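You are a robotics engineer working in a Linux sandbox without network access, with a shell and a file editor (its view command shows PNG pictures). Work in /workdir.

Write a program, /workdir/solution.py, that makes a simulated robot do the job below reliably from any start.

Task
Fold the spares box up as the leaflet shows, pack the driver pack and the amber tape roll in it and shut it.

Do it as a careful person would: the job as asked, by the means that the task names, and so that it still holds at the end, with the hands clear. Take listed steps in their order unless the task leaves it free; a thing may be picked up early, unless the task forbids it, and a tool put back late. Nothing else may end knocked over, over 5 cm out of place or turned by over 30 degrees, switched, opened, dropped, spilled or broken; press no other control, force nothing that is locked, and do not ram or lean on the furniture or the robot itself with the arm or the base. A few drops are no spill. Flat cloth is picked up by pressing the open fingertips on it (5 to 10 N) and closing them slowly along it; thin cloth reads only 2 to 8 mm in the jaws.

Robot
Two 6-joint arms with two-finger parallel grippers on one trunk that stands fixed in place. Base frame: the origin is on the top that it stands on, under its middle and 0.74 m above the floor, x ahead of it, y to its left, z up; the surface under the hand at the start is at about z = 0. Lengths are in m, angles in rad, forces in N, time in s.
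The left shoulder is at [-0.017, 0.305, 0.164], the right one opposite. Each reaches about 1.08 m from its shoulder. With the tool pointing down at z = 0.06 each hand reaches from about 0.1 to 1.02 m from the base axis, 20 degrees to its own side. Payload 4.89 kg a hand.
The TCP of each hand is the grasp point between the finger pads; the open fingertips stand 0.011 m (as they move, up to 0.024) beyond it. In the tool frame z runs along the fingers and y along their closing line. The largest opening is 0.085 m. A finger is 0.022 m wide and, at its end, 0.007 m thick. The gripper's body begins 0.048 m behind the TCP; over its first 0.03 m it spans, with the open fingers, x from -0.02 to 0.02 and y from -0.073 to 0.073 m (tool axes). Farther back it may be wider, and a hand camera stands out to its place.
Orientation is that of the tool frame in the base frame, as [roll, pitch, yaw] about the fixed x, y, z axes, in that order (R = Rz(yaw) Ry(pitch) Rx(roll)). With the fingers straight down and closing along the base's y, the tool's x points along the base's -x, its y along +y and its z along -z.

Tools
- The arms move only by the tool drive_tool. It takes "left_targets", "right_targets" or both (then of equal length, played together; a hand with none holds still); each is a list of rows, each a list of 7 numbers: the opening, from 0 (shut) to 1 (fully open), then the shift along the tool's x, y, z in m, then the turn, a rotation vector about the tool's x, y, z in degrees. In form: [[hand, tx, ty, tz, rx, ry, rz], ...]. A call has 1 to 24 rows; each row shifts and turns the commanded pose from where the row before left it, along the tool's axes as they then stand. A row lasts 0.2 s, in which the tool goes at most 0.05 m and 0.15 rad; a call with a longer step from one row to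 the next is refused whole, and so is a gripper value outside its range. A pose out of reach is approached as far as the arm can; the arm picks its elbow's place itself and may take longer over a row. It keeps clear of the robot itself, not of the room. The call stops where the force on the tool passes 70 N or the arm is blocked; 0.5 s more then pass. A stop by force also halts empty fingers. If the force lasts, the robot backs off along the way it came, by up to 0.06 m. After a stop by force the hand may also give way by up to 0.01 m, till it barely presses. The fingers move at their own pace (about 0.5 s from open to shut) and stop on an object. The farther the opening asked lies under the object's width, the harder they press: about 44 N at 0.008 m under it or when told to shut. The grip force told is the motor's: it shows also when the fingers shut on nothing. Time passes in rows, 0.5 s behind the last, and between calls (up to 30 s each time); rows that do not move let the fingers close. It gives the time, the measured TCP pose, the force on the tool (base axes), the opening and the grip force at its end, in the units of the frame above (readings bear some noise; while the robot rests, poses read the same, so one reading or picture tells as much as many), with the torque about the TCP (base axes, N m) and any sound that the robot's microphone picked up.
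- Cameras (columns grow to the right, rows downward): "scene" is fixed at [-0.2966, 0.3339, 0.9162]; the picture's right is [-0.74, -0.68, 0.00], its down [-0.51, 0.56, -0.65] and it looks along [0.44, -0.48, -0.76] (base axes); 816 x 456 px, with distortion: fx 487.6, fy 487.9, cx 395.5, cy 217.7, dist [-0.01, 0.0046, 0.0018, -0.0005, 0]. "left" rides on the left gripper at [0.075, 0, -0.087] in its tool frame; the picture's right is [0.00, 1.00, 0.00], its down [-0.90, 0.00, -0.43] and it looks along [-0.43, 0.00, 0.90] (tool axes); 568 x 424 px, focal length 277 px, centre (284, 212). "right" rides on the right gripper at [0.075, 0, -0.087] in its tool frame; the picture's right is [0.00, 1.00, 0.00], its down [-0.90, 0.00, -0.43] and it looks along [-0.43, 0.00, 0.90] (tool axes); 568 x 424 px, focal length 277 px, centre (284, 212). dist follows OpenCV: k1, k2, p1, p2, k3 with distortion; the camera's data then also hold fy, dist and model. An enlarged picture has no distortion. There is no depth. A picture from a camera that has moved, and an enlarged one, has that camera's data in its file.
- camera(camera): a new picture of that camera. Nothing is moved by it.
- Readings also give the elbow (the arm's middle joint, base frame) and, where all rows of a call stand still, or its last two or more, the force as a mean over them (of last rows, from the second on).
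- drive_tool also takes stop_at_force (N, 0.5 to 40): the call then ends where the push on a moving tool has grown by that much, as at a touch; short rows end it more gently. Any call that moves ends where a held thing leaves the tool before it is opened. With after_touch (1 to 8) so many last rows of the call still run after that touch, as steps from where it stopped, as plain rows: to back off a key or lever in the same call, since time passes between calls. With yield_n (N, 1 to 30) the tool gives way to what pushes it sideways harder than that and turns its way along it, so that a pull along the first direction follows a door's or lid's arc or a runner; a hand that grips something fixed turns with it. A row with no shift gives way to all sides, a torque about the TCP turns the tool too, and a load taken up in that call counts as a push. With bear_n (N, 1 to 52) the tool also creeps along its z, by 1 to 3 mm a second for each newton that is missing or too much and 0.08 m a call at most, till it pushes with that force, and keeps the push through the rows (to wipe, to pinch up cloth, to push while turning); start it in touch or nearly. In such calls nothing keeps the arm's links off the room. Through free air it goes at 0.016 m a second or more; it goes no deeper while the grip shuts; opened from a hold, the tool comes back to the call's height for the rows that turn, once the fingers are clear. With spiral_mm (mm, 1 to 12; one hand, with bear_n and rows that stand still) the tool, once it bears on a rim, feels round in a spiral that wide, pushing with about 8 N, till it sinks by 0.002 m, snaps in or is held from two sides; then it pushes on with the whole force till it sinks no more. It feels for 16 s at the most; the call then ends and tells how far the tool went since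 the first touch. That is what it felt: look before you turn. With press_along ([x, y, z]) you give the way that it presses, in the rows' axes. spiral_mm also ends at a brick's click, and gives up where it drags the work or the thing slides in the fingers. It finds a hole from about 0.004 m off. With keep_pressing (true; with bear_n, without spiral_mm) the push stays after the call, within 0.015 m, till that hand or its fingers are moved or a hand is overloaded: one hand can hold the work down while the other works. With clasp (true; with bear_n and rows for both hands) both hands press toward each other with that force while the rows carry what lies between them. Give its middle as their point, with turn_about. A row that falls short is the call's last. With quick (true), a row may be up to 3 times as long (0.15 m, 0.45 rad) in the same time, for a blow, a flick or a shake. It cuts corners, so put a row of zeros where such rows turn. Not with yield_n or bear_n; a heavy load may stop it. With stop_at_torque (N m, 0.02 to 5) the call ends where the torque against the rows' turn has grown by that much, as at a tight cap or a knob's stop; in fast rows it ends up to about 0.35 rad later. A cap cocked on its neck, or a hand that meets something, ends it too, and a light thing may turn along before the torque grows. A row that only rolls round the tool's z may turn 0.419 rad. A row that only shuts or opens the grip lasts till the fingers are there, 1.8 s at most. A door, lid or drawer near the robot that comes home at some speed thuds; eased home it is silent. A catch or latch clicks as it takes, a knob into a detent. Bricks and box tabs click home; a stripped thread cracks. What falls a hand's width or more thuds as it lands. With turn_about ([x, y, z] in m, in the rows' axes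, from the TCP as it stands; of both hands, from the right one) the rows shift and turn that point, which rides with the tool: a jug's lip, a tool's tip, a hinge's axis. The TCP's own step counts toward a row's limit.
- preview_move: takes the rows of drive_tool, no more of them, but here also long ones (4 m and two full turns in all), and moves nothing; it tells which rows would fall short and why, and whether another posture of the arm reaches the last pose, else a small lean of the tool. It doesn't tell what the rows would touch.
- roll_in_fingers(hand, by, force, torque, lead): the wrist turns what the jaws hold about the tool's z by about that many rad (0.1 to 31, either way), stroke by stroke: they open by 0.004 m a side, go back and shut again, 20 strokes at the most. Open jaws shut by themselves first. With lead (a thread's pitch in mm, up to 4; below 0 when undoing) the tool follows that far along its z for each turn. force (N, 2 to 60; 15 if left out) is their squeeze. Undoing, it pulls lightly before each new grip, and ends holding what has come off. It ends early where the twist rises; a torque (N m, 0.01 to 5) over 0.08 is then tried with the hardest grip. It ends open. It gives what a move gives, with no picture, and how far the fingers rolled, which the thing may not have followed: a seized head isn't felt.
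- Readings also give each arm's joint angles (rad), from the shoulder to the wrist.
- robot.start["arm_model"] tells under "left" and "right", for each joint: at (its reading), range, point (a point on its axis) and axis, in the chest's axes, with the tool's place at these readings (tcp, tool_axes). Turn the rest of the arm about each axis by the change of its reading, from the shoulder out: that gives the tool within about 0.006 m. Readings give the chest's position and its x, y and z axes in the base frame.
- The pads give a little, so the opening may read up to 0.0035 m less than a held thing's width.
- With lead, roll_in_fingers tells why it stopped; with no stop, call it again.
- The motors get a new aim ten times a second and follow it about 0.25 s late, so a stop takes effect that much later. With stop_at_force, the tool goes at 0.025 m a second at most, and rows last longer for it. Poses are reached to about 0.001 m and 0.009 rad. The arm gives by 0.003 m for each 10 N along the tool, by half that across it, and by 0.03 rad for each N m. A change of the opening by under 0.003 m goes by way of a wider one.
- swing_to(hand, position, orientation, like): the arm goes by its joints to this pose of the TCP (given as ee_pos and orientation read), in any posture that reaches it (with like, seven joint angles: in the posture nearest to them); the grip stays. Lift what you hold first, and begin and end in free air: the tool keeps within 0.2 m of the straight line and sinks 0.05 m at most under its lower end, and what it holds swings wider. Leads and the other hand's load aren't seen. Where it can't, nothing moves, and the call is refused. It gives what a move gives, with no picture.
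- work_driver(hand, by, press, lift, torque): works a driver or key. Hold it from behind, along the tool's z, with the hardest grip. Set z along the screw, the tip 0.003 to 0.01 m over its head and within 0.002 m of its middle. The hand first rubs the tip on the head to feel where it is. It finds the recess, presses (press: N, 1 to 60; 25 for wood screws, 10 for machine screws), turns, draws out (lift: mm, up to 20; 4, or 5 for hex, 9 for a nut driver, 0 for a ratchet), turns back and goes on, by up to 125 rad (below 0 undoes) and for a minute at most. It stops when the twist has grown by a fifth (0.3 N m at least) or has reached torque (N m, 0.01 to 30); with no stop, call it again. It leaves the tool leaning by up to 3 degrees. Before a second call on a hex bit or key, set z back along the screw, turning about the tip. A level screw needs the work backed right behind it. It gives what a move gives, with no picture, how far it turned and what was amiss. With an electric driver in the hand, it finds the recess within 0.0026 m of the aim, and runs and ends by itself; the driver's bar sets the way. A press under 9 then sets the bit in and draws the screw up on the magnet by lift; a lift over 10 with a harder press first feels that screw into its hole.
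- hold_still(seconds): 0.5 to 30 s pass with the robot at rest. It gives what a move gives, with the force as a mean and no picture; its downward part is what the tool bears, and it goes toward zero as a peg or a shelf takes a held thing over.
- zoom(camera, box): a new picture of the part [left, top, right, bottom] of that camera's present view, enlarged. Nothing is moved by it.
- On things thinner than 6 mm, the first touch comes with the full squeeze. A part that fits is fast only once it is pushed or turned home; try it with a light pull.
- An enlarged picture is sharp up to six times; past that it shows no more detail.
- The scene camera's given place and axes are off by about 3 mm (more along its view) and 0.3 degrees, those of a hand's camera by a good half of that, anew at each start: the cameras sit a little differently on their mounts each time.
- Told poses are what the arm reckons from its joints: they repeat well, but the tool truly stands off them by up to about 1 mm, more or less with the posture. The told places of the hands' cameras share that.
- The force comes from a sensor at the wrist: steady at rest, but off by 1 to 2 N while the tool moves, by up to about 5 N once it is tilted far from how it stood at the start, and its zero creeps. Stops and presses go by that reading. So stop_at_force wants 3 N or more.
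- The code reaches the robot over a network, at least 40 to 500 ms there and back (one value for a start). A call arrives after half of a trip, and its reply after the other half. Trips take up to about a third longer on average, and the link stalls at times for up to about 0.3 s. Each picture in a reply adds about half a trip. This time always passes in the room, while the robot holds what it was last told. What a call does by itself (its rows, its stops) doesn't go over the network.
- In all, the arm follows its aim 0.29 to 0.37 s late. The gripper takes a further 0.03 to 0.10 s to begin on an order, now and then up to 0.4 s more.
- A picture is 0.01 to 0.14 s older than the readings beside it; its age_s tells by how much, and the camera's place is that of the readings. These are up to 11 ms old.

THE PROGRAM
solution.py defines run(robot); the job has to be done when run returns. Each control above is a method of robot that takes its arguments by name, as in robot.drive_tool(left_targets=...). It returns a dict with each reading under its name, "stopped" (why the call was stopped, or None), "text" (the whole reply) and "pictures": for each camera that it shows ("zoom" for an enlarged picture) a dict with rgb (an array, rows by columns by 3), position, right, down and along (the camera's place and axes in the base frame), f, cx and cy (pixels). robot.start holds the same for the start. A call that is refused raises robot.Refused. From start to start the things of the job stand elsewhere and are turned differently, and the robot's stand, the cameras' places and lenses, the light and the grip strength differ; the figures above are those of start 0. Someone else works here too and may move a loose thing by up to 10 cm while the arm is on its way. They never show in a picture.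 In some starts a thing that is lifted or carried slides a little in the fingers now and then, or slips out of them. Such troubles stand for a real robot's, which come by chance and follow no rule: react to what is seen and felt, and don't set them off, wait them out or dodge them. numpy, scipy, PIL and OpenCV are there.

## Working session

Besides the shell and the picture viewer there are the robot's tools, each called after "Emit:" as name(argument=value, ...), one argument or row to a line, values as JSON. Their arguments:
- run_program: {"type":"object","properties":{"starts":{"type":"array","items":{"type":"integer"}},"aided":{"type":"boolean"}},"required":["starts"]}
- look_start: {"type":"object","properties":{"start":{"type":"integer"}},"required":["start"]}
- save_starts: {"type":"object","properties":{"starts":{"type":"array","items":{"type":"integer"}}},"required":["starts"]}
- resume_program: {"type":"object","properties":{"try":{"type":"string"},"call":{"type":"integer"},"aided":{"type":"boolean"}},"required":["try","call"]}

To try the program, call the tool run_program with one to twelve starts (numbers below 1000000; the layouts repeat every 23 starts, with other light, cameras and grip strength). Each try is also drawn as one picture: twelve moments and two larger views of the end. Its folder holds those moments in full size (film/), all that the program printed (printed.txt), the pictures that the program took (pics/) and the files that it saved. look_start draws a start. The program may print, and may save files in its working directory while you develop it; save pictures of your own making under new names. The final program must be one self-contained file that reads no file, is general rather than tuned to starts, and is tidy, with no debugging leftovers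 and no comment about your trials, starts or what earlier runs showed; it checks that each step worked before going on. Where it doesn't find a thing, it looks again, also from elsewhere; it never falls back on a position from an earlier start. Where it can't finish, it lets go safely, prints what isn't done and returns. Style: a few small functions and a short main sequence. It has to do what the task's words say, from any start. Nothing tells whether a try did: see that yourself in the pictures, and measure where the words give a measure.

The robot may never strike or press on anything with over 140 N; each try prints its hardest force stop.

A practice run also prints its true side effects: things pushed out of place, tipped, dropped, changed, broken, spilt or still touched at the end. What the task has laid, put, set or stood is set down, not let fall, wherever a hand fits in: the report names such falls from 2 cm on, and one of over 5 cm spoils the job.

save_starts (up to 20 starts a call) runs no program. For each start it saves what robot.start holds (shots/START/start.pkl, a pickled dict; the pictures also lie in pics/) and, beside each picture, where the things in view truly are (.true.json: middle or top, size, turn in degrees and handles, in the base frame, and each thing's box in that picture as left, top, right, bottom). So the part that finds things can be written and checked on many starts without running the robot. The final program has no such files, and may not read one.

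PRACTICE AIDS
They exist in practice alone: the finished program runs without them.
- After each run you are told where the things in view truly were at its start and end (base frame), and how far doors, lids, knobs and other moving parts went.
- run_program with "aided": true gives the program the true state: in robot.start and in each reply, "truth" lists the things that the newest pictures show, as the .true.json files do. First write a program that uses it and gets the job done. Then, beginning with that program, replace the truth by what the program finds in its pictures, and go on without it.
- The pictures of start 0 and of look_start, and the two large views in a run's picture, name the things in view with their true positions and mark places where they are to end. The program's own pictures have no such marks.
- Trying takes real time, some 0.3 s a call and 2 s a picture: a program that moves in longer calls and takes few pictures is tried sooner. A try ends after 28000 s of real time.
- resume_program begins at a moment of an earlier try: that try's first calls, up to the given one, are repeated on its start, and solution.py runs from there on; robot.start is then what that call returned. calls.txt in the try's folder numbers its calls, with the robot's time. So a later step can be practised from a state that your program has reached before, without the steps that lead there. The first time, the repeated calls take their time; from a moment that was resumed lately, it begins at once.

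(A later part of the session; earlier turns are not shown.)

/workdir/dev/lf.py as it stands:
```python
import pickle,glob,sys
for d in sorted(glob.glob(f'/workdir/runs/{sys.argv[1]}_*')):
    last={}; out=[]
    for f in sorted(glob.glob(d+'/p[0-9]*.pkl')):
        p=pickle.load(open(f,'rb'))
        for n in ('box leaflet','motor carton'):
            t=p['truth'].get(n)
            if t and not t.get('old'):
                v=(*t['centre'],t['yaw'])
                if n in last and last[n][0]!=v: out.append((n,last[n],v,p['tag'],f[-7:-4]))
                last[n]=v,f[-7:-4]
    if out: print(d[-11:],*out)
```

Emit:
run_program(
  starts=[94,96,100,102,105,107,108,109,111,112,113,116],
  aided=true,
)

```text
start 94: the program ran to its end; ended at 959 s after 429 calls; force stops 0; side effects: none; picture: runs/126_start94/film.png
truly, at the start (base frame, m): spares box middle [0.153, -0.072, 0.002], turned 175.0 degrees; driver pack middle [0.117, 0.243, 0.009], turned 83.0 degrees; spares box inside top [0.153, -0.074, 0.003], turned 175.0 degrees; amber tape roll middle [0.315, 0.096, 0.008], turned -173.0 degrees; box leaflet middle [0.545, -0.066, 0.133], turned -89.0 degrees
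truly, at the end (base frame, m): spares box wall top middle [0.311, 0.163, 0.052], turned to 93.9 degrees (shut 90.0, open 0.0); spares box lid middle [0.3, 0.078, 0.053], turned to 92.1 degrees (shut 90.0, open 0.0); spares box back wall middle [0.29, 0.003, 0.027], turned to 87.5 degrees (shut 90.0, open 0.0); spares box lid flap middle [0.31, 0.155, 0.033], turned to 87.5 degrees (shut 90.0, open 0.0); spares box front wall middle [0.311, 0.166, 0.027], turned to 89.5 degrees (shut 90.0, open 0.0); spares box inner wall middle [0.31, 0.159, 0.027], turned to 85.3 degrees (shut 90.0, open 0.0); spares box left lid wing middle [0.381, 0.071, 0.033], turned to 90.2 degrees (shut 90.0, open 0.0); spares box left side middle [0.386, 0.074, 0.027], turned to 89.8 degrees (shut 90.0, open 0.0); spares box right lid wing middle [0.22, 0.092, 0.033], turned to 92.0 degrees (shut 90.0, open 0.0); spares box right side middle [0.215, 0.097, 0.027], turned to 89.8 degrees (shut 90.0, open 0.0); box leaflet middle [0.545, -0.066, 0.133], turned -89.0 degrees
truly, parts that move: spares box back wall turns from 90 (shut) to 0 (open) degrees: -0 at the start, -0.5 to 90.5 on the way, 87.5 at the end; spares box right side turns from 90 (shut) to 0 (open) degrees: 0 at the start, 0 to 140.6 on the way, 89.8 at the end; spares box left side turns from 90 (shut) to 0 (open) degrees: 0 at the start, 0 to 144.4 on the way, 89.8 at the end; spares box front wall turns from 90 (shut) to 0 (open) degrees: -0 at the start, -0.1 to 90.5 on the way, 89.5 at the end; spares box right back ear turns from 90 (shut) to 0 (open) degrees: 0 at the start, -12.4 to 152.1 on the way, 89.4 at the end; spares box left back ear turns from 90 (shut) to 0 (open) degrees: 0 at the start, -23 to 149.5 on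 the way, 89.4 at the end; spares box wall top turns from 90 (shut) to 0 (open) degrees: -0 at the start, -0 to 97.5 on the way, 93.9 at the end; spares box right front ear turns from 90 (shut) to 0 (open) degrees: -0 at the start, -12.4 to 140.7 on the way, 89.6 at the end

start 96: the program ran to its end; ended at 915 s after 417 calls; force stops 0; side effects: none; picture: runs/126_start96/film.png
truly, at the start (base frame, m): spares box middle [0.248, -0.04, 0.002], turned 160.0 degrees; driver pack middle [0.223, 0.221, 0.009], turned 68.0 degrees; spares box inside top [0.248, -0.042, 0.003], turned 160.0 degrees; box leaflet middle [0.564, -0.037, 0.133], turned -85.0 degrees; spares box left front ear middle [0.39, 0.022, 0.002], turned to -0.0 degrees (shut 90.0, open 0.0); spares box left side middle [0.354, -0.079, 0.002], turned to 0.0 degrees (shut 90.0, open 0.0); spares box left back ear middle [0.317, -0.179, 0.002], turned to 0.0 degrees (shut 90.0, open 0.0); spares box front wall middle [0.285, 0.06, 0.002], turned to -0.0 degrees (shut 90.0, open 0.0); spares box wall top middle [0.295, 0.087, 0.002], turned to -0.0 degrees (shut 90.0, open 0.0)
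truly, at the end (base frame, m): spares box middle [0.28, 0.109, 0.002], turned 173.0 degrees; spares box wall top middle [0.29, 0.187, 0.053], turned to 90.9 degrees (shut 90.0, open 0.0); spares box lid middle [0.28, 0.102, 0.054], turned to 91.6 degrees (shut 90.0, open 0.0); spares box lid flap middle [0.289, 0.179, 0.034], turned to 87.9 degrees (shut 90.0, open 0.0); spares box inner wall middle [0.29, 0.183, 0.027], turned to 88.3 degrees (shut 90.0, open 0.0); spares box back wall middle [0.27, 0.027, 0.027], turned to 87.5 degrees (shut 90.0, open 0.0); spares box right front ear middle [0.233, 0.194, 0.027], turned to 89.6 degrees (shut 90.0, open 0.0); spares box front wall middle [0.291, 0.19, 0.027], turned to 89.4 degrees (shut 90.0, open 0.0); spares box right side middle [0.194, 0.12, 0.027], turned to 89.4 degrees (shut 90.0, open 0.0); spares box left front ear middle [0.347, 0.18, 0.027], turned to 89.6 degrees (shut 90.0, open 0.0); spares box left lid wing middle [0.361, 0.095, 0.034], turned to 90.2 degrees (shut 90.0, open 0.0); spares box left side middle [0.367, 0.098, 0.027], turned to 89.4 degrees (shut 90.0, open 0.0); box leaflet middle [0.564, -0.037, 0.133], turned -85.0 degrees
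truly, parts that move: spares box left front ear turns from 90 (shut) to 0 (open) degrees: -0 at the start, -13.5 to 140 on the way, 89.6 at the end; spares box left side turns from 90 (shut) to 0 (open) degrees: 0 at the start, 0 to 141.1 on the way, 89.4 at the end; spares box left back ear turns from 90 (shut) to 0 (open) degrees: 0 at the start, -13.5 to 148.7 on the way, 89.4 at the end; spares box front wall turns from 90 (shut) to 0 (open) degrees: -0 at the start, -0.1 to 90.5 on the way, 89.4 at the end; spares box wall top turns from 90 (shut) to 0 (open) degrees: -0 at the start, -0 to 96.9 on the way, 90.9 at the end; spares box back wall turns from 90 (shut) to 0 (open) degrees: -0 at the start, -0.3 to 90.5 on the way, 87.5 at the end; spares box lid turns from 90 (shut) to 0 (open) degrees: 0 at the start, -2.7 to 91.6 on the way, 91.6 at the end; spares box left lid wing turns from 90 (shut) to 0 (open) degrees: 0 at the start, 0 to 159.4 on the way, 90.2 at the end

start 100: the program ran to its end; ended at 1033 s after 479 calls; force stops 0; side effects: none; picture: runs/126_start100/film.png
truly, at the start (base frame, m): spares box middle [0.094, -0.157, 0.002], turned 168.0 degrees; driver pack middle [0.145, 0.138, 0.009], turned 166.0 degrees; spares box inside top [0.094, -0.159, 0.003], turned 168.0 degrees; amber tape roll middle [0.289, 0.036, 0.008], turned 73.0 degrees; box leaflet middle [0.519, -0.136, 0.133], turned -108.0 degrees; spares box left back ear middle [0.181, -0.286, 0.002], turned to 0.0 degrees (shut 90.0, open 0.0); spares box left side middle [0.204, -0.181, 0.002], turned to 0.0 degrees (shut 90.0, open 0.0); spares box left lid wing middle [0.148, -0.387, 0.002], turned to 0.0 degrees (shut 90.0, open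 0.0); spares box left front ear middle [0.226, -0.076, 0.002], turned to -0.0 degrees (shut 90.0, open 0.0)
truly, at the end (base frame, m): spares box middle [0.334, 0.229, 0.002], turned 156.0 degrees; spares box lid middle [0.331, 0.222, 0.053], turned to 92.0 degrees (shut 90.0, open 0.0); spares box right lid wing middle [0.259, 0.258, 0.034], turned to 93.2 degrees (shut 90.0, open 0.0); spares box right side middle [0.255, 0.264, 0.027], turned to 89.5 degrees (shut 90.0, open 0.0); spares box right back ear middle [0.249, 0.181, 0.027], turned to 89.4 degrees (shut 90.0, open 0.0); spares box left lid wing middle [0.407, 0.191, 0.034], turned to 90.3 degrees (shut 90.0, open 0.0); spares box wall top middle [0.366, 0.3, 0.052], turned to 91.8 degrees (shut 90.0, open 0.0); spares box left side middle [0.413, 0.193, 0.027], turned to 89.5 degrees (shut 90.0, open 0.0); spares box left back ear middle [0.355, 0.133, 0.027], turned to 89.4 degrees (shut 90.0, open 0.0); spares box back wall middle [0.3, 0.153, 0.027], turned to 87.5 degrees (shut 90.0, open 0.0); spares box lid flap middle [0.363, 0.293, 0.033], turned to 87.6 degrees (shut 90.0, open 0.0); spares box inner wall middle [0.365, 0.297, 0.027], turned to 87.4 degrees (shut 90.0, open 0.0); spares box front wall middle [0.368, 0.303, 0.027], turned to 89.4 degrees (shut 90.0, open 0.0); box leaflet middle [0.519, -0.136, 0.133], turned -108.0 degrees
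truly, parts that move: spares box left back ear turns from 90 (shut) to 0 (open) degrees: 0 at the start, -19 to 149.6 on the way, 89.4 at the end; spares box left side turns from 90 (shut) to 0 (open) degrees: 0 at the start, 0 to 142.9 on the way, 89.5 at the end; spares box left lid wing turns from 90 (shut) to 0 (open) degrees: 0 at the start, 0 to 159.3 on the way, 90.3 at the end; spares box left front ear turns from 90 (shut) to 0 (open) degrees: -0 at the start, -19 to 142.1 on the way, 89.6 at the end; spares box front wall turns from 90 (shut) to 0 (open) degrees: -0 at the start, -0.2 to 90.5 on the way, 89.4 at the end; spares box back wall turns from 90 (shut) to 0 (open) degrees: -0 at the start, -0.2 to 90.5 on the way, 87.5 at the end; spares box right side turns from 90 (shut) to 0 (open) degrees: 0 at the start, 0 to 140.6 on the way, 89.5 at the end; spares box wall top turns from 90 (shut) to 0 (open) degrees: -0 at the start, -0 to 97.2 on the way, 91.8 at the end

start 102: the program ran to its end; ended at 1257 s after 499 calls; force stops 1, the hardest at 70 N; side effects: none; picture: runs/126_start102/film.png
truly, at the start (base frame, m): spares box middle [0.202, -0.149, 0.002], turned -161.0 degrees; driver pack middle [0.233, 0.182, 0.009], turned 29.0 degrees; spares box inside top [0.202, -0.151, 0.003], turned -161.0 degrees; amber tape roll middle [0.114, 0.123, 0.008], turned -52.0 degrees; box leaflet middle [0.498, -0.112, 0.133], turned -93.0 degrees; spares box left lid wing middle [0.367, -0.318, 0.002], turned to 0.0 degrees (shut 90.0, open 0.0); spares box left back ear middle [0.342, -0.214, 0.002], turned to 0.0 degrees (shut 90.0, open 0.0); spares box left side middle [0.308, -0.113, 0.002], turned to 0.0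 degrees (shut 90.0, open 0.0); spares box lid middle [0.269, -0.347, 0.002], turned to 0.0 degrees (shut 90.0, open 0.0); spares box back wall middle [0.236, -0.251, 0.002], turned to -0.0 degrees (shut 90.0, open 0.0); spares box lid flap middle [0.301, -0.44, 0.002], turned to 0.0 degrees (shut 90.0, open 0.0); spares box left front ear middle [0.273, -0.011, 0.002], turned to -0.0 degrees (shut 90.0, open 0.0); spares box right lid wing middle [0.174, -0.383, 0.002], turned to 0.0 degrees (shut 90.0, open 0.0); spares box right back ear middle [0.13, -0.287, 0.002], turned to 0.0 degrees (shut 90.0, open 0.0)
truly, at the end (base frame, m): spares box middle [0.347, 0.197, 0.002], turned 140.0 degrees; spares box inside top [0.346, 0.196, 0.003], turned 140.0 degrees; spares box wall top middle [0.397, 0.258, 0.052], turned to 92.8 degrees (shut 90.0, open 0.0); spares box lid middle [0.343, 0.192, 0.054], turned to 91.7 degrees (shut 90.0, open 0.0); spares box right lid wing middle [0.282, 0.247, 0.034], turned to 90.4 degrees (shut 90.0, open 0.0); spares box left lid wing middle [0.407, 0.143, 0.034], turned to 95.1 degrees (shut 90.0, open 0.0); spares box right side middle [0.28, 0.253, 0.027], turned to 89.5 degrees (shut 90.0, open 0.0); spares box left side middle [0.414, 0.142, 0.027], turned to 89.5 degrees (shut 90.0, open 0.0); spares box lid flap middle [0.392, 0.252, 0.034], turned to 87.8 degrees (shut 90.0, open 0.0); spares box inner wall middle [0.395, 0.255, 0.027], turned to 86.4 degrees (shut 90.0, open 0.0); spares box front wall middle [0.399, 0.26, 0.027], turned to 89.5 degrees (shut 90.0, open 0.0); spares box back wall middle [0.294, 0.134, 0.027], turned to 87.5 degrees (shut 90.0, open 0.0); spares box left back ear middle [0.342, 0.1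, 0.027], turned to 89.4 degrees (shut 90.0, open 0.0); box leaflet middle [0.498, -0.112, 0.133], turned -93.0 degrees
truly, parts that move: spares box left lid wing turns from 90 (shut) to 0 (open) degrees: 0 at the start, 0 to 159.1 on the way, 95.1 at the end; spares box left back ear turns from 90 (shut) to 0 (open) degrees: 0 at the start, -13.6 to 147.9 on the way, 89.4 at the end; spares box left side turns from 90 (shut) to 0 (open) degrees: 0 at the start, 0 to 141.2 on the way, 89.5 at the end; spares box lid turns from 90 (shut) to 0 (open) degrees: 0 at the start, -2.7 to 91.7 on the way, 91.7 at the end; spares box back wall turns from 90 (shut) to 0 (open) degrees: -0 at the start, -0.3 to 90.5 on the way, 87.5 at the end; spares box lid flap turns from 90 (shut) to 0 (open) degrees: 0 at the start, 0 to 125.6 on the way, 87.8 at the end; spares box left front ear turns from 90 (shut) to 0 (open) degrees: -0 at the start, -13.7 to 140.5 on the way, 89.6 at the end; spares box right lid wing turns from 90 (shut) to 0 (open) degrees: 0 at the start, -0.2 to 160.9 on the way, 90.4 at the end

start 105: the program ran to its end; ended at 1284 s after 510 calls; force stops 1, the hardest at 70 N; side effects: none; picture: runs/126_start105/film.png
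truly, at the start (base frame, m): spares box middle [0.034, -0.165, 0.002], turned 176.0 degrees; spares box inside top [0.034, -0.167, 0.003], turned 176.0 degrees; amber tape roll middle [0.297, -0.029, 0.008], turned 121.0 degrees; box leaflet middle [0.497, -0.135, 0.133], turned -79.0 degrees; motor carton middle [0.63, -0.74, 0.06], turned -94.0 degrees; spares box left front ear middle [0.154, -0.066, 0.002], turned to -0.0 degrees (shut 90.0, open 0.0); spares box left side middle [0.145, -0.174, 0.002], turned to 0.0 degrees (shut 90.0, open 0.0)
truly, at the end (base frame, m): spares box middle [0.262, 0.015, 0.002], turned -169.0 degrees; spares box lid middle [0.263, 0.008, 0.053], turned to 91.9 degrees (shut 90.0, open 0.0); spares box wall top middle [0.247, 0.092, 0.052], turned to 93.0 degrees (shut 90.0, open 0.0); spares box back wall middle [0.277, -0.067, 0.027], turned to 87.5 degrees (shut 90.0, open 0.0); spares box lid flap middle [0.249, 0.084, 0.033], turned to 87.7 degrees (shut 90.0, open 0.0); spares box right lid wing middle [0.182, -0.004, 0.034], turned to 90.0 degrees (shut 90.0, open 0.0); spares box front wall middle [0.247, 0.095, 0.027], turned to 89.5 degrees (shut 90.0, open 0.0); spares box inner wall middle [0.248, 0.088, 0.027], turned to 86.2 degrees (shut 90.0, open 0.0); spares box left lid wing middle [0.342, 0.026, 0.034], turned to 94.1 degrees (shut 90.0, open 0.0); spares box left back ear middle [0.334, -0.052, 0.027], turned to 89.4 degrees (shut 90.0, open 0.0); spares box right side middle [0.177, -0.001, 0.027], turned to 89.6 degrees (shut 90.0, open 0.0); spares box left side middle [0.347, 0.031, 0.027], turned to 89.6 degrees (shut 90.0, open 0.0); box leaflet middle [0.497, -0.135, 0.133], turned -79.0 degrees
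truly, parts that move: spares box left front ear turns from 90 (shut) to 0 (open) degrees: -0 at the start, -13.3 to 143.4 on the way, 89.6 at the end; spares box left side turns from 90 (shut) to 0 (open) degrees: 0 at the start, 0 to 141 on the way, 89.6 at the end; spares box left back ear turns from 90 (shut) to 0 (open) degrees: 0 at the start, -13.3 to 152.5 on the way, 89.4 at the end; spares box back wall turns from 90 (shut) to 0 (open) degrees: -0 at the start, -0.3 to 90.5 on the way, 87.5 at the end; spares box left lid wing turns from 90 (shut) to 0 (open) degrees: 0 at the start, 0 to 157.6 on the way, 94.1 at the end; spares box lid turns from 90 (shut) to 0 (open) degrees: 0 at the start, -2.6 to 91.9 on the way, 91.9 at the end; spares box front wall turns from 90 (shut) to 0 (open) degrees: -0 at the start, -0.2 to 90.5 on the way, 89.5 at the end; spares box wall top turns from 90 (shut) to 0 (open) degrees: -0 at the start, -0 to 97.2 on the way, 93 at the end

start 107: the program ran to its end; ended at 1061 s after 416 calls; force stops 0; side effects: none; picture: runs/126_start107/film.png
truly, at the start (base frame, m): spares box middle [0.191, -0.008, 0.002], turned -166.0 degrees; driver pack middle [0.25, 0.268, 0.009], turned 99.0 degrees; spares box inside top [0.191, -0.01, 0.003], turned -166.0 degrees; amber tape roll middle [0.052, 0.276, 0.008], turned -41.0 degrees; box leaflet middle [0.508, -0.186, 0.133], turned -108.0 degrees; spares box left side middle [0.3, 0.019, 0.002], turned to 0.0 degrees (shut 90.0, open 0.0); spares box left back ear middle [0.326, -0.085, 0.002], turned to 0.0 degrees (shut 90.0, open 0.0); spares box left front ear middle [0.273, 0.123, 0.002], turned to -0.0 degrees (shut 90.0, open 0.0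); spares box left lid wing middle [0.341, -0.19, 0.002], turned to 0.0 degrees (shut 90.0, open 0.0); spares box back wall middle [0.217, -0.112, 0.002], turned to -0.0 degrees (shut 90.0, open 0.0); spares box front wall middle [0.165, 0.096, 0.002], turned to -0.0 degrees (shut 90.0, open 0.0)
truly, at the end (base frame, m): spares box middle [0.294, 0.085, 0.002], turned 179.0 degrees; spares box inside top [0.294, 0.084, 0.003], turned 179.0 degrees; spares box wall top middle [0.295, 0.164, 0.052], turned to 93.7 degrees (shut 90.0, open 0.0); spares box lid middle [0.294, 0.078, 0.053], turned to 91.9 degrees (shut 90.0, open 0.0); spares box lid flap middle [0.295, 0.155, 0.033], turned to 87.7 degrees (shut 90.0, open 0.0); spares box front wall middle [0.295, 0.167, 0.027], turned to 89.5 degrees (shut 90.0, open 0.0); spares box inner wall middle [0.295, 0.16, 0.027], turned to 85.5 degrees (shut 90.0, open 0.0); spares box back wall middle [0.293, 0.003, 0.027], turned to 87.5 degrees (shut 90.0, open 0.0); spares box left lid wing middle [0.376, 0.081, 0.034], turned to 90.7 degrees (shut 90.0, open 0.0); spares box left side middle [0.381, 0.084, 0.027], turned to 89.7 degrees (shut 90.0, open 0.0); spares box right lid wing middle [0.214, 0.083, 0.034], turned to 93.9 degrees (shut 90.0, open 0.0); spares box right side middle [0.208, 0.086, 0.027], turned to 89.7 degrees (shut 90.0, open 0.0); box leaflet middle [0.508, -0.186, 0.133], turned -108.0 degrees
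truly, parts that move: spares box left side turns from 90 (shut) to 0 (open) degrees: 0 at the start, 0 to 142.9 on the way, 89.7 at the end; spares box left back ear turns from 90 (shut) to 0 (open) degrees: 0 at the start, -19 to 149.7 on the way, 89.4 at the end; spares box left front ear turns from 90 (shut) to 0 (open) degrees: -0 at the start, -19 to 139.1 on the way, 89.6 at the end; spares box left lid wing turns from 90 (shut) to 0 (open) degrees: 0 at the start, 0 to 160 on the way, 90.7 at the end; spares box back wall turns from 90 (shut) to 0 (open) degrees: -0 at the start, -0.4 to 90.5 on the way, 87.5 at the end; spares box front wall turns from 90 (shut) to 0 (open) degrees: -0 at the start, -0.1 to 90.5 on the way, 89.5 at the end; spares box lid turns from 90 (shut) to 0 (open) degrees: 0 at the start, -2.7 to 91.9 on the way, 91.9 at the end; spares box wall top turns from 90 (shut) to 0 (open) degrees: -0 at the start, -0 to 97 on the way, 93.7 at the end

start 108: the program ran to its end; ended at 926 s after 433 calls; force stops 0; side effects: none; picture: runs/126_start108/film.png
truly, at the start (base frame, m): spares box middle [0.175, -0.055, 0.002], turned -178.0 degrees; driver pack middle [0.136, 0.26, 0.009], turned 115.0 degrees; spares box inside top [0.175, -0.057, 0.003], turned -178.0 degrees; amber tape roll middle [0.245, 0.208, 0.008], turned 70.0 degrees; box leaflet middle [0.527, -0.122, 0.133], turned -91.0 degrees; spares box left side middle [0.287, -0.052, 0.002], turned to 0.0 degrees (shut 90.0, open 0.0); spares box left back ear middle [0.29, -0.159, 0.002], turned to 0.0 degrees (shut 90.0, open 0.0); motor unit middle [0.26, 1.08, 0.025], turned -90.0 degrees
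truly, at the end (base frame, m): spares box lid middle [0.323, 0.025, 0.053], turned to 92.1 degrees (shut 90.0, open 0.0); spares box wall top middle [0.322, 0.11, 0.052], turned to 91.6 degrees (shut 90.0, open 0.0); spares box lid flap middle [0.322, 0.102, 0.032], turned to 87.5 degrees (shut 90.0, open 0.0); spares box inner wall middle [0.322, 0.106, 0.027], turned to 87.6 degrees (shut 90.0, open 0.0); spares box right lid wing middle [0.241, 0.027, 0.033], turned to 89.7 degrees (shut 90.0, open 0.0); spares box front wall middle [0.322, 0.114, 0.027], turned to 89.4 degrees (shut 90.0, open 0.0); spares box left lid wing middle [0.403, 0.029, 0.033], turned to 94.6 degrees (shut 90.0, open 0.0); spares box right side middle [0.236, 0.031, 0.027], turned to 89.5 degrees (shut 90.0, open 0.0); spares box left side middle [0.409, 0.032, 0.027], turned to 89.5 degrees (shut 90.0, open 0.0); spares box back wall middle [0.323, -0.051, 0.027], turned to 87.5 degrees (shut 90.0, open 0.0); box leaflet middle [0.527, -0.122, 0.133], turned -91.0 degrees
truly, parts that move: spares box left side turns from 90 (shut) to 0 (open) degrees: 0 at the start, 0 to 141.5 on the way, 89.5 at the end; spares box left back ear turns from 90 (shut) to 0 (open) degrees: 0 at the start, -14.3 to 152.5 on the way, 89.4 at the end; spares box back wall turns from 90 (shut) to 0 (open) degrees: -0 at the start, -0.2 to 90.5 on the way, 87.5 at the end; spares box lid turns from 90 (shut) to 0 (open) degrees: 0 at the start, -2.7 to 92.1 on the way, 92.1 at the end; spares box left lid wing turns from 90 (shut) to 0 (open) degrees: 0 at the start, 0 to 158.2 on the way, 94.6 at the end; spares box right back ear turns from 90 (shut) to 0 (open) degrees: 0 at the start, -14.5 to 149.8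 on the way, 89.4 at the end; spares box right lid wing turns from 90 (shut) to 0 (open) degrees: 0 at the start, 0 to 154.3 on the way, 89.7 at the end; spares box right side turns from 90 (shut) to 0 (open) degrees: 0 at the start, 0 to 141.6 on the way, 89.5 at the end

start 109: the program ran to its end; ended at 1033 s after 436 calls; force stops 0; side effects: none; picture: runs/126_start109/film.png
truly, at the start (base frame, m): spares box middle [0.126, -0.174, 0.002], turned 169.0 degrees; driver pack middle [0.086, 0.184, 0.009], turned -161.0 degrees; spares box inside top [0.126, -0.176, 0.003], turned 169.0 degrees; amber tape roll middle [0.259, 0.094, 0.008], turned 9.0 degrees; box leaflet middle [0.521, -0.107, 0.133], turned -104.0 degrees; motor carton middle [0.63, -0.74, 0.06], turned -94.0 degrees; spares box left back ear middle [0.217, -0.3, 0.002], turned to 0.0 degrees (shut 90.0, open 0.0)
truly, at the end (base frame, m): spares box wall top middle [0.279, 0.157, 0.052], turned to 93.1 degrees (shut 90.0, open 0.0); spares box lid middle [0.281, 0.072, 0.053], turned to 92.1 degrees (shut 90.0, open 0.0); spares box back wall middle [0.283, -0.004, 0.027], turned to 87.5 degrees (shut 90.0, open 0.0); spares box lid flap middle [0.279, 0.149, 0.032], turned to 87.5 degrees (shut 90.0, open 0.0); spares box right lid wing middle [0.199, 0.073, 0.033], turned to 89.9 degrees (shut 90.0, open 0.0); spares box front wall middle [0.279, 0.16, 0.027], turned to 89.5 degrees (shut 90.0, open 0.0); spares box inner wall middle [0.279, 0.153, 0.027], turned to 86.1 degrees (shut 90.0, open 0.0); spares box right side middle [0.194, 0.076, 0.027], turned to 89.6 degrees (shut 90.0, open 0.0); spares box left lid wing middle [0.362, 0.077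, 0.033], turned to 94.8 degrees (shut 90.0, open 0.0); spares box left side middle [0.368, 0.081, 0.027], turned to 89.6 degrees (shut 90.0, open 0.0); box leaflet middle [0.521, -0.107, 0.133], turned -104.0 degrees
truly, parts that move: spares box left back ear turns from 90 (shut) to 0 (open) degrees: 0 at the start, -12.9 to 151.3 on the way, 89.4 at the end; spares box left side turns from 90 (shut) to 0 (open) degrees: 0 at the start, 0 to 140.8 on the way, 89.6 at the end; spares box right side turns from 90 (shut) to 0 (open) degrees: 0 at the start, 0 to 143.6 on the way, 89.6 at the end; spares box front wall turns from 90 (shut) to 0 (open) degrees: -0 at the start, -0.1 to 90.5 on the way, 89.5 at the end; spares box right front ear turns from 90 (shut) to 0 (open) degrees: -0 at the start, -20.9 to 140 on the way, 89.6 at the end; spares box back wall turns from 90 (shut) to 0 (open) degrees: -0 at the start, -0.5 to 90.5 on the way, 87.5 at the end; spares box right back ear turns from 90 (shut) to 0 (open) degrees: 0 at the start, -20.9 to 148.1 on the way, 89.4 at the end; spares box wall top turns from 90 (shut) to 0 (open) degrees: -0 at the start, -0 to 96.9 on the way, 93.1 at the end

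start 111: the program ran to its end; ended at 1014 s after 442 calls; force stops 0; side effects: none; picture: runs/126_start111/film.png
truly, at the start (base frame, m): spares box middle [0.193, -0.157, 0.002], turned 157.0 degrees; driver pack middle [0.386, 0.22, 0.009], turned 67.0 degrees; spares box inside top [0.192, -0.158, 0.003], turned 157.0 degrees; amber tape roll middle [0.072, 0.214, 0.008], turned -169.0 degrees; box leaflet middle [0.495, -0.212, 0.133], turned -85.0 degrees; spares box left front ear middle [0.338, -0.102, 0.002], turned to -0.0 degrees (shut 90.0, open 0.0); spares box left side middle [0.296, -0.201, 0.002], turned to 0.0 degrees (shut 90.0, open 0.0); spares box inner wall middle [0.257, -0.005, 0.002], turned to -0.0 degrees (shut 90.0, open 0.0); spares box wall top middle [0.246, -0.031, 0.002], turned to -0.0 degrees (shut 90.0, open 0.0); spares box front wall middle [0.235, -0.058, 0.002], turned to -0.0 degrees (shut 90.0, open 0.0); spares box left back ear middle [0.254, -0.299, 0.002], turned to 0.0 degrees (shut 90.0, open 0.0)
truly, at the end (base frame, m): spares box inside top [0.331, 0.2, 0.003], turned 141.0 degrees; spares box lid middle [0.327, 0.196, 0.053], turned to 92.2 degrees (shut 90.0, open 0.0); spares box right lid wing middle [0.267, 0.249, 0.033], turned to 94.2 degrees (shut 90.0, open 0.0); spares box wall top middle [0.381, 0.263, 0.052], turned to 91.8 degrees (shut 90.0, open 0.0); spares box right side middle [0.264, 0.256, 0.027], turned to 89.4 degrees (shut 90.0, open 0.0); spares box left lid wing middle [0.393, 0.147, 0.033], turned to 90.1 degrees (shut 90.0, open 0.0); spares box left side middle [0.399, 0.147, 0.027], turned to 89.4 degrees (shut 90.0, open 0.0); spares box lid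 flap middle [0.376, 0.256, 0.032], turned to 87.5 degrees (shut 90.0, open 0.0); spares box inner wall middle [0.379, 0.26, 0.027], turned to 87.4 degrees (shut 90.0, open 0.0); spares box front wall middle [0.383, 0.266, 0.027], turned to 89.4 degrees (shut 90.0, open 0.0); spares box back wall middle [0.28, 0.137, 0.027], turned to 87.5 degrees (shut 90.0, open 0.0); box leaflet middle [0.495, -0.212, 0.133], turned -85.0 degrees
truly, parts that move: spares box left front ear turns from 90 (shut) to 0 (open) degrees: -0 at the start, -14.3 to 138.5 on the way, 89.6 at the end; spares box left side turns from 90 (shut) to 0 (open) degrees: 0 at the start, 0 to 141.5 on the way, 89.4 at the end; spares box inner wall turns from 90 (shut) to 0 (open) degrees: -0 at the start, -0 to 104.5 on the way, 87.4 at the end; spares box wall top turns from 90 (shut) to 0 (open) degrees: -0 at the start, -0 to 97.2 on the way, 91.8 at the end; spares box front wall turns from 90 (shut) to 0 (open) degrees: -0 at the start, -0.1 to 90.1 on the way, 89.4 at the end; spares box left back ear turns from 90 (shut) to 0 (open) degrees: 0 at the start, -14.3 to 150.9 on the way, 89.6 at the end; spares box right side turns from 90 (shut) to 0 (open) degrees: 0 at the start, 0 to 140.2 on the way, 89.4 at the end; spares box back wall turns from 90 (shut) to 0 (open) degrees: -0 at the start, -0.3 to 90.5 on the way, 87.5 at the end

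start 112: the program ran to its end; ended at 1046 s after 461 calls; force stops 0; side effects: none; picture: runs/126_start112/film.png
truly, at the start (base frame, m): spares box middle [0.174, -0.143, 0.002], turned 162.0 degrees; driver pack middle [0.218, 0.156, 0.009], turned 11.0 degrees; spares box inside top [0.174, -0.145, 0.003], turned 162.0 degrees; amber tape roll middle [0.061, 0.147, 0.008], turned -178.0 degrees; box leaflet middle [0.513, -0.03, 0.133], turned -99.0 degrees; motor carton middle [0.68, -0.69, 0.06], turned -94.0 degrees; spares box left front ear middle [0.314, -0.076, 0.002], turned to -0.0 degrees (shut 90.0, open 0.0)
truly, at the end (base frame, m): spares box middle [0.349, 0.295, 0.002], turned 152.0 degrees; spares box right lid wing middle [0.275, 0.331, 0.034], turned to 90.2 degrees (shut 90.0, open 0.0); spares box right side middle [0.272, 0.336, 0.027], turned to 89.3 degrees (shut 90.0, open 0.0); spares box lid middle [0.345, 0.289, 0.054], turned to 91.5 degrees (shut 90.0, open 0.0); spares box back wall middle [0.31, 0.222, 0.027], turned to 87.5 degrees (shut 90.0, open 0.0); spares box right back ear middle [0.261, 0.254, 0.027], turned to 89.8 degrees (shut 90.0, open 0.0); spares box wall top middle [0.386, 0.365, 0.053], turned to 90.1 degrees (shut 90.0, open 0.0); spares box right front ear middle [0.335, 0.392, 0.027], turned to 89.6 degrees (shut 90.0, open 0.0); spares box lid flap middle [0.382, 0.358, 0.034], turned to 88.0 degrees (shut 90.0, open 0.0); spares box inner wall middle [0.384, 0.361, 0.027], turned to 89.1 degrees (shut 90.0, open 0.0); spares box front wall middle [0.387, 0.368, 0.027], turned to 89.4 degrees (shut 90.0, open 0.0); spares box left lid wing middle [0.417, 0.255, 0.034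], turned to 97.3 degrees (shut 90.0, open 0.0); spares box left side middle [0.426, 0.255, 0.027], turned to 89.3 degrees (shut 90.0, open 0.0); box leaflet middle [0.513, -0.03, 0.133], turned -99.0 degrees
truly, parts that move: spares box left front ear turns from 90 (shut) to 0 (open) degrees: -0 at the start, -17.5 to 138.8 on the way, 89.6 at the end; spares box left side turns from 90 (shut) to 0 (open) degrees: 0 at the start, 0 to 142.3 on the way, 89.3 at the end; spares box back wall turns from 90 (shut) to 0 (open) degrees: -0 at the start, -0.3 to 90.5 on the way, 87.5 at the end; spares box front wall turns from 90 (shut) to 0 (open) degrees: -0 at the start, -0.1 to 90.5 on the way, 89.4 at the end; spares box left back ear turns from 90 (shut) to 0 (open) degrees: 0 at the start, -17.4 to 148.7 on the way, 89.4 at the end; spares box right side turns from 90 (shut) to 0 (open) degrees: 0 at the start, 0 to 140.4 on the way, 89.3 at the end; spares box wall top turns from 90 (shut) to 0 (open) degrees: -0 at the start, -0 to 96.9 on the way, 90.1 at the end; spares box right back ear turns from 90 (shut) to 0 (open) degrees: 0 at the start, -12 to 152.4 on the way, 89.8 at the end

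start 113: the program ran to its end; ended at 1149 s after 498 calls; force stops 0; side effects: none; picture: runs/126_start113/film.png
truly, at the start (base frame, m): spares box middle [0.062, -0.172, 0.002], turned -157.0 degrees; driver pack middle [0.234, 0.242, 0.009], turned 103.0 degrees; spares box inside top [0.063, -0.174, 0.003], turned -157.0 degrees; amber tape roll middle [0.125, 0.118, 0.008], turned 71.0 degrees; box leaflet middle [0.438, -0.122, 0.133], turned -97.0 degrees; motor carton middle [0.63, -0.74, 0.06], turned -94.0 degrees
truly, at the end (base frame, m): spares box wall top middle [0.28, 0.248, 0.052], turned to 93.8 degrees (shut 90.0, open 0.0); spares box lid middle [0.254, 0.166, 0.053], turned to 91.8 degrees (shut 90.0, open 0.0); spares box lid flap middle [0.277, 0.24, 0.033], turned to 87.8 degrees (shut 90.0, open 0.0); spares box front wall middle [0.281, 0.251, 0.027], turned to 89.5 degrees (shut 90.0, open 0.0); spares box inner wall middle [0.278, 0.244, 0.027], turned to 85.4 degrees (shut 90.0, open 0.0); spares box back wall middle [0.232, 0.094, 0.027], turned to 87.5 degrees (shut 90.0, open 0.0); spares box left lid wing middle [0.334, 0.145, 0.034], turned to 90.1 degrees (shut 90.0, open 0.0); spares box left side middle [0.339, 0.147, 0.027], turned to 89.8 degrees (shut 90.0, open 0.0); spares box right lid wing middle [0.178, 0.193, 0.034], turned to 92.8 degrees (shut 90.0, open 0.0); spares box right side middle [0.174, 0.198, 0.027], turned to 89.7 degrees (shut 90.0, open 0.0); box leaflet middle [0.438, -0.122, 0.133], turned -97.0 degrees
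truly, parts that move: spares box left back ear turns from 90 (shut) to 0 (open) degrees: 0 at the start, -21.6 to 151.7 on the way, 89.7 at the end; spares box back wall turns from 90 (shut) to 0 (open) degrees: -0 at the start, -0.4 to 90.5 on the way, 87.5 at the end; spares box left side turns from 90 (shut) to 0 (open) degrees: 0 at the start, 0 to 143.9 on the way, 89.8 at the end; spares box lid turns from 90 (shut) to 0 (open) degrees: 0 at the start, -2.7 to 91.8 on the way, 91.8 at the end; spares box left lid wing turns from 90 (shut) to 0 (open) degrees: 0 at the start, 0 to 157.8 on the way, 90.1 at the end; spares box right back ear turns from 90 (shut) to 0 (open) degrees: 0 at the start, -22 to 151.2 on the way, 89.4 at the end; spares box right side turns from 90 (shut) to 0 (open) degrees: 0 at the start, 0 to 144 on the way, 89.7 at the end; spares box front wall turns from 90 (shut) to 0 (open) degrees: -0 at the start, -0.1 to 90.5 on the way, 89.5 at the end

start 116: the program ran to its end; ended at 1390 s after 547 calls; force stops 1, the hardest at 70 N; side effects: none; picture: runs/126_start116/film.png
truly, at the start (base frame, m): spares box middle [0.02, -0.24, 0.002], turned -18.0 degrees; driver pack middle [0.208, -0.421, 0.009], turned -19.0 degrees; spares box inside top [0.021, -0.238, 0.003], turned -18.0 degrees; amber tape roll middle [0.115, -0.649, 0.008], turned 26.0 degrees
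truly, at the end (base frame, m): spares box middle [0.19, -0.137, 0.002], turned -101.0 degrees; spares box lid middle [0.197, -0.138, 0.053], turned to 91.9 degrees (shut 90.0, open 0.0); spares box right lid wing middle [0.178, -0.217, 0.034], turned to 92.9 degrees (shut 90.0, open 0.0); spares box left lid wing middle [0.209, -0.057, 0.034], turned to 90.3 degrees (shut 90.0, open 0.0); spares box right side middle [0.174, -0.222, 0.027], turned to 89.7 degrees (shut 90.0, open 0.0); spares box left side middle [0.207, -0.052, 0.027], turned to 89.8 degrees (shut 90.0, open 0.0); spares box wall top middle [0.113, -0.122, 0.052], turned to 93.8 degrees (shut 90.0, open 0.0); spares box back wall middle [0.271, -0.153, 0.027], turned to 87.5 degrees (shut 90.0, open 0.0); spares box lid flap middle [0.121, -0.123, 0.033], turned to 87.7 degrees (shut 90.0, open 0.0); spares box inner wall middle [0.117, -0.122, 0.027], turned to 85.4 degrees (shut 90.0, open 0.0); spares box front wall middle [0.11, -0.121, 0.027], turned to 89.5 degrees (shut 90.0, open 0.0)
truly, parts that move: spares box back wall turns from 90 (shut) to 0 (open) degrees: -0 at the start, -0.5 to 90.5 on the way, 87.5 at the end; spares box right back ear turns from 90 (shut) to 0 (open) degrees: 0 at the start, -12.7 to 150.9 on the way, 89.4 at the end; spares box lid turns from 90 (shut) to 0 (open) degrees: 0 at the start, -2.7 to 91.9 on the way, 91.9 at the end; spares box right side turns from 90 (shut) to 0 (open) degrees: 0 at the start, 0 to 140.7 on the way, 89.7 at the end; spares box right lid wing turns from 90 (shut) to 0 (open) degrees: 0 at the start, 0 to 155.5 on the way, 92.9 at the end; spares box left back ear turns from 90 (shut) to 0 (open) degrees: 0 at the start, -17.5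 to 147.8 on the way, 89.4 at the end; spares box left side turns from 90 (shut) to 0 (open) degrees: 0 at the start, 0 to 142.3 on the way, 89.8 at the end; spares box left lid wing turns from 90 (shut) to 0 (open) degrees: 0 at the start, 0 to 159.7 on the way, 90.3 at the end
```

```bash
cd /workdir; dev/s; python3 dev/lf.py 126
```

```text
[94=2] 2.3,-1.6,0.2 walls [-1. 1.] x -0.06 0.78 clutter 0 S-(n2 a0.93) slide pack roll S+ FE- FE+ BE- BE+ hook tuck cc W- W+ flap loosen pack roll shut [end t 958.6 cpu 74] err 2.5
[96=4] -0.5,-0.8,1.0 walls [-1. 1.] x -0.055 0.78 clutter 0 S- S+ FE- FE+ BE- BE+ hook tuck cc slide pack W- W+ flap loosen pack roll shut [end t 914.4 cpu 66] err 2.9
[100=8] -2.3,0.1,0.0 walls [-1. 1.] x -0.105 0.73 clutter 0 slide pack roll [lost] roll S- S+ FE- FE+ BE- BE+ hook slide tuck cc W- W+ flap loosen pack roll [lost] roll shut [end t 1032.8 cpu 71] err 1.2
[102=10] 5.1,-1.4,1.0 walls [-1. 1.] x -0.06 0.775 clutter 0 S- slide pack roll S+ FE- FE+ BE- BE+ slide pack hook roll [lost] tuck roll cc W- W+ {t=934 left passed its limit a [0.1032 0.1257 0.0264]} flap loosen pack roll shut [end t 1255.7 cpu 76] err 2.6
[105=13] -1.4,0.0,-0.2 walls [-1. 1.] x -0.115 0.73 clutter 0 slide pack roll {t=163 right passed its limit [ 0.1041 -0.1386  0.0258]} S- slide S+ FE- BE- BE+ slide FE+ hook tuck cc W- W+ slide flap loosen pack {t=1082 left the held thing left the tool; the comma heard: thud [0.378} [carried True 0.0] [lost] pack roll shut [end t 1282.7 cpu 88] err 2.9
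[107=15] -1.1,-0.6,0.0 walls [-1. 1.] x -0.065 0.78 clutter 0 S- slide S+ FE- FE+ BE- BE+ hook tuck cc W- W+ slide flap loosen pack roll shut [end t 1059.6 cpu 81] err 1.3
[108=16] -1.3,-1.5,0.6 walls [-1. 1.] x -0.06 0.78 clutter 0 S- slide roll S+ FE- FE+ BE- BE+ hook<RIM=45/43> tuck cc W- slide W+ flap loosen pack roll shut [end t 925.8 cpu 74] err 1.6
[109=17] -1.3,-1.7,0.0 walls [-1. 1.] x -0.105 0.73 clutter 0 S- slide roll S+ FE- FE+ BE- BE+ hook tuck cc W- W+ slide flap loosen pack roll shut [end t 1032.0 cpu 81] err 4.3
[111=19] 1.7,1.0,1.0 walls [-1. 1.] x -0.06 0.78 clutter 0 S- S+ FE- FE+ slide pack BE- BE+ hook<RIM=45/52> tuck pack cc W- W+ flap loosen pack roll shut [end t 1013.4 cpu 66] err 1.5
[112=20] 1.2,-0.5,0.6 walls [-1. 1.] x -0.06 0.78 clutter 0 S- S+ FE- slide pack FE+ BE- BE+ hook<RIM=1/48> tuck cc slide pack W- W+ roll flap loosen pack roll shut [end t 1045.0 cpu 75] err 1.7
[113=21] 0.8,-0.1,1.0 walls [-1. 1.] x -0.07 0.73 clutter 0 slide S- S+(n4 a0.93) slide roll(n2 a0.92) FE- BE- BE+ slide pack FE+ hook<RIM=1/45> tuck cc W- W+ slide flap loosen pack roll [lost] roll shut [end t 1148.8 cpu 104] err 1.3
[116=1] leaflet None None walls [-1. 0.505] x -0.07 0.3 clutter 0 slide {t=105 right passed its limit [ 0.0771 -0.1693  0.0259]} S- S+ BE+ slide FE- FE+ slide BE- hook slide tuck cc slide W- W+ slide flap loosen roll slide pack pack slide shut [end t 1389.3 cpu 95] err 2.7
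```

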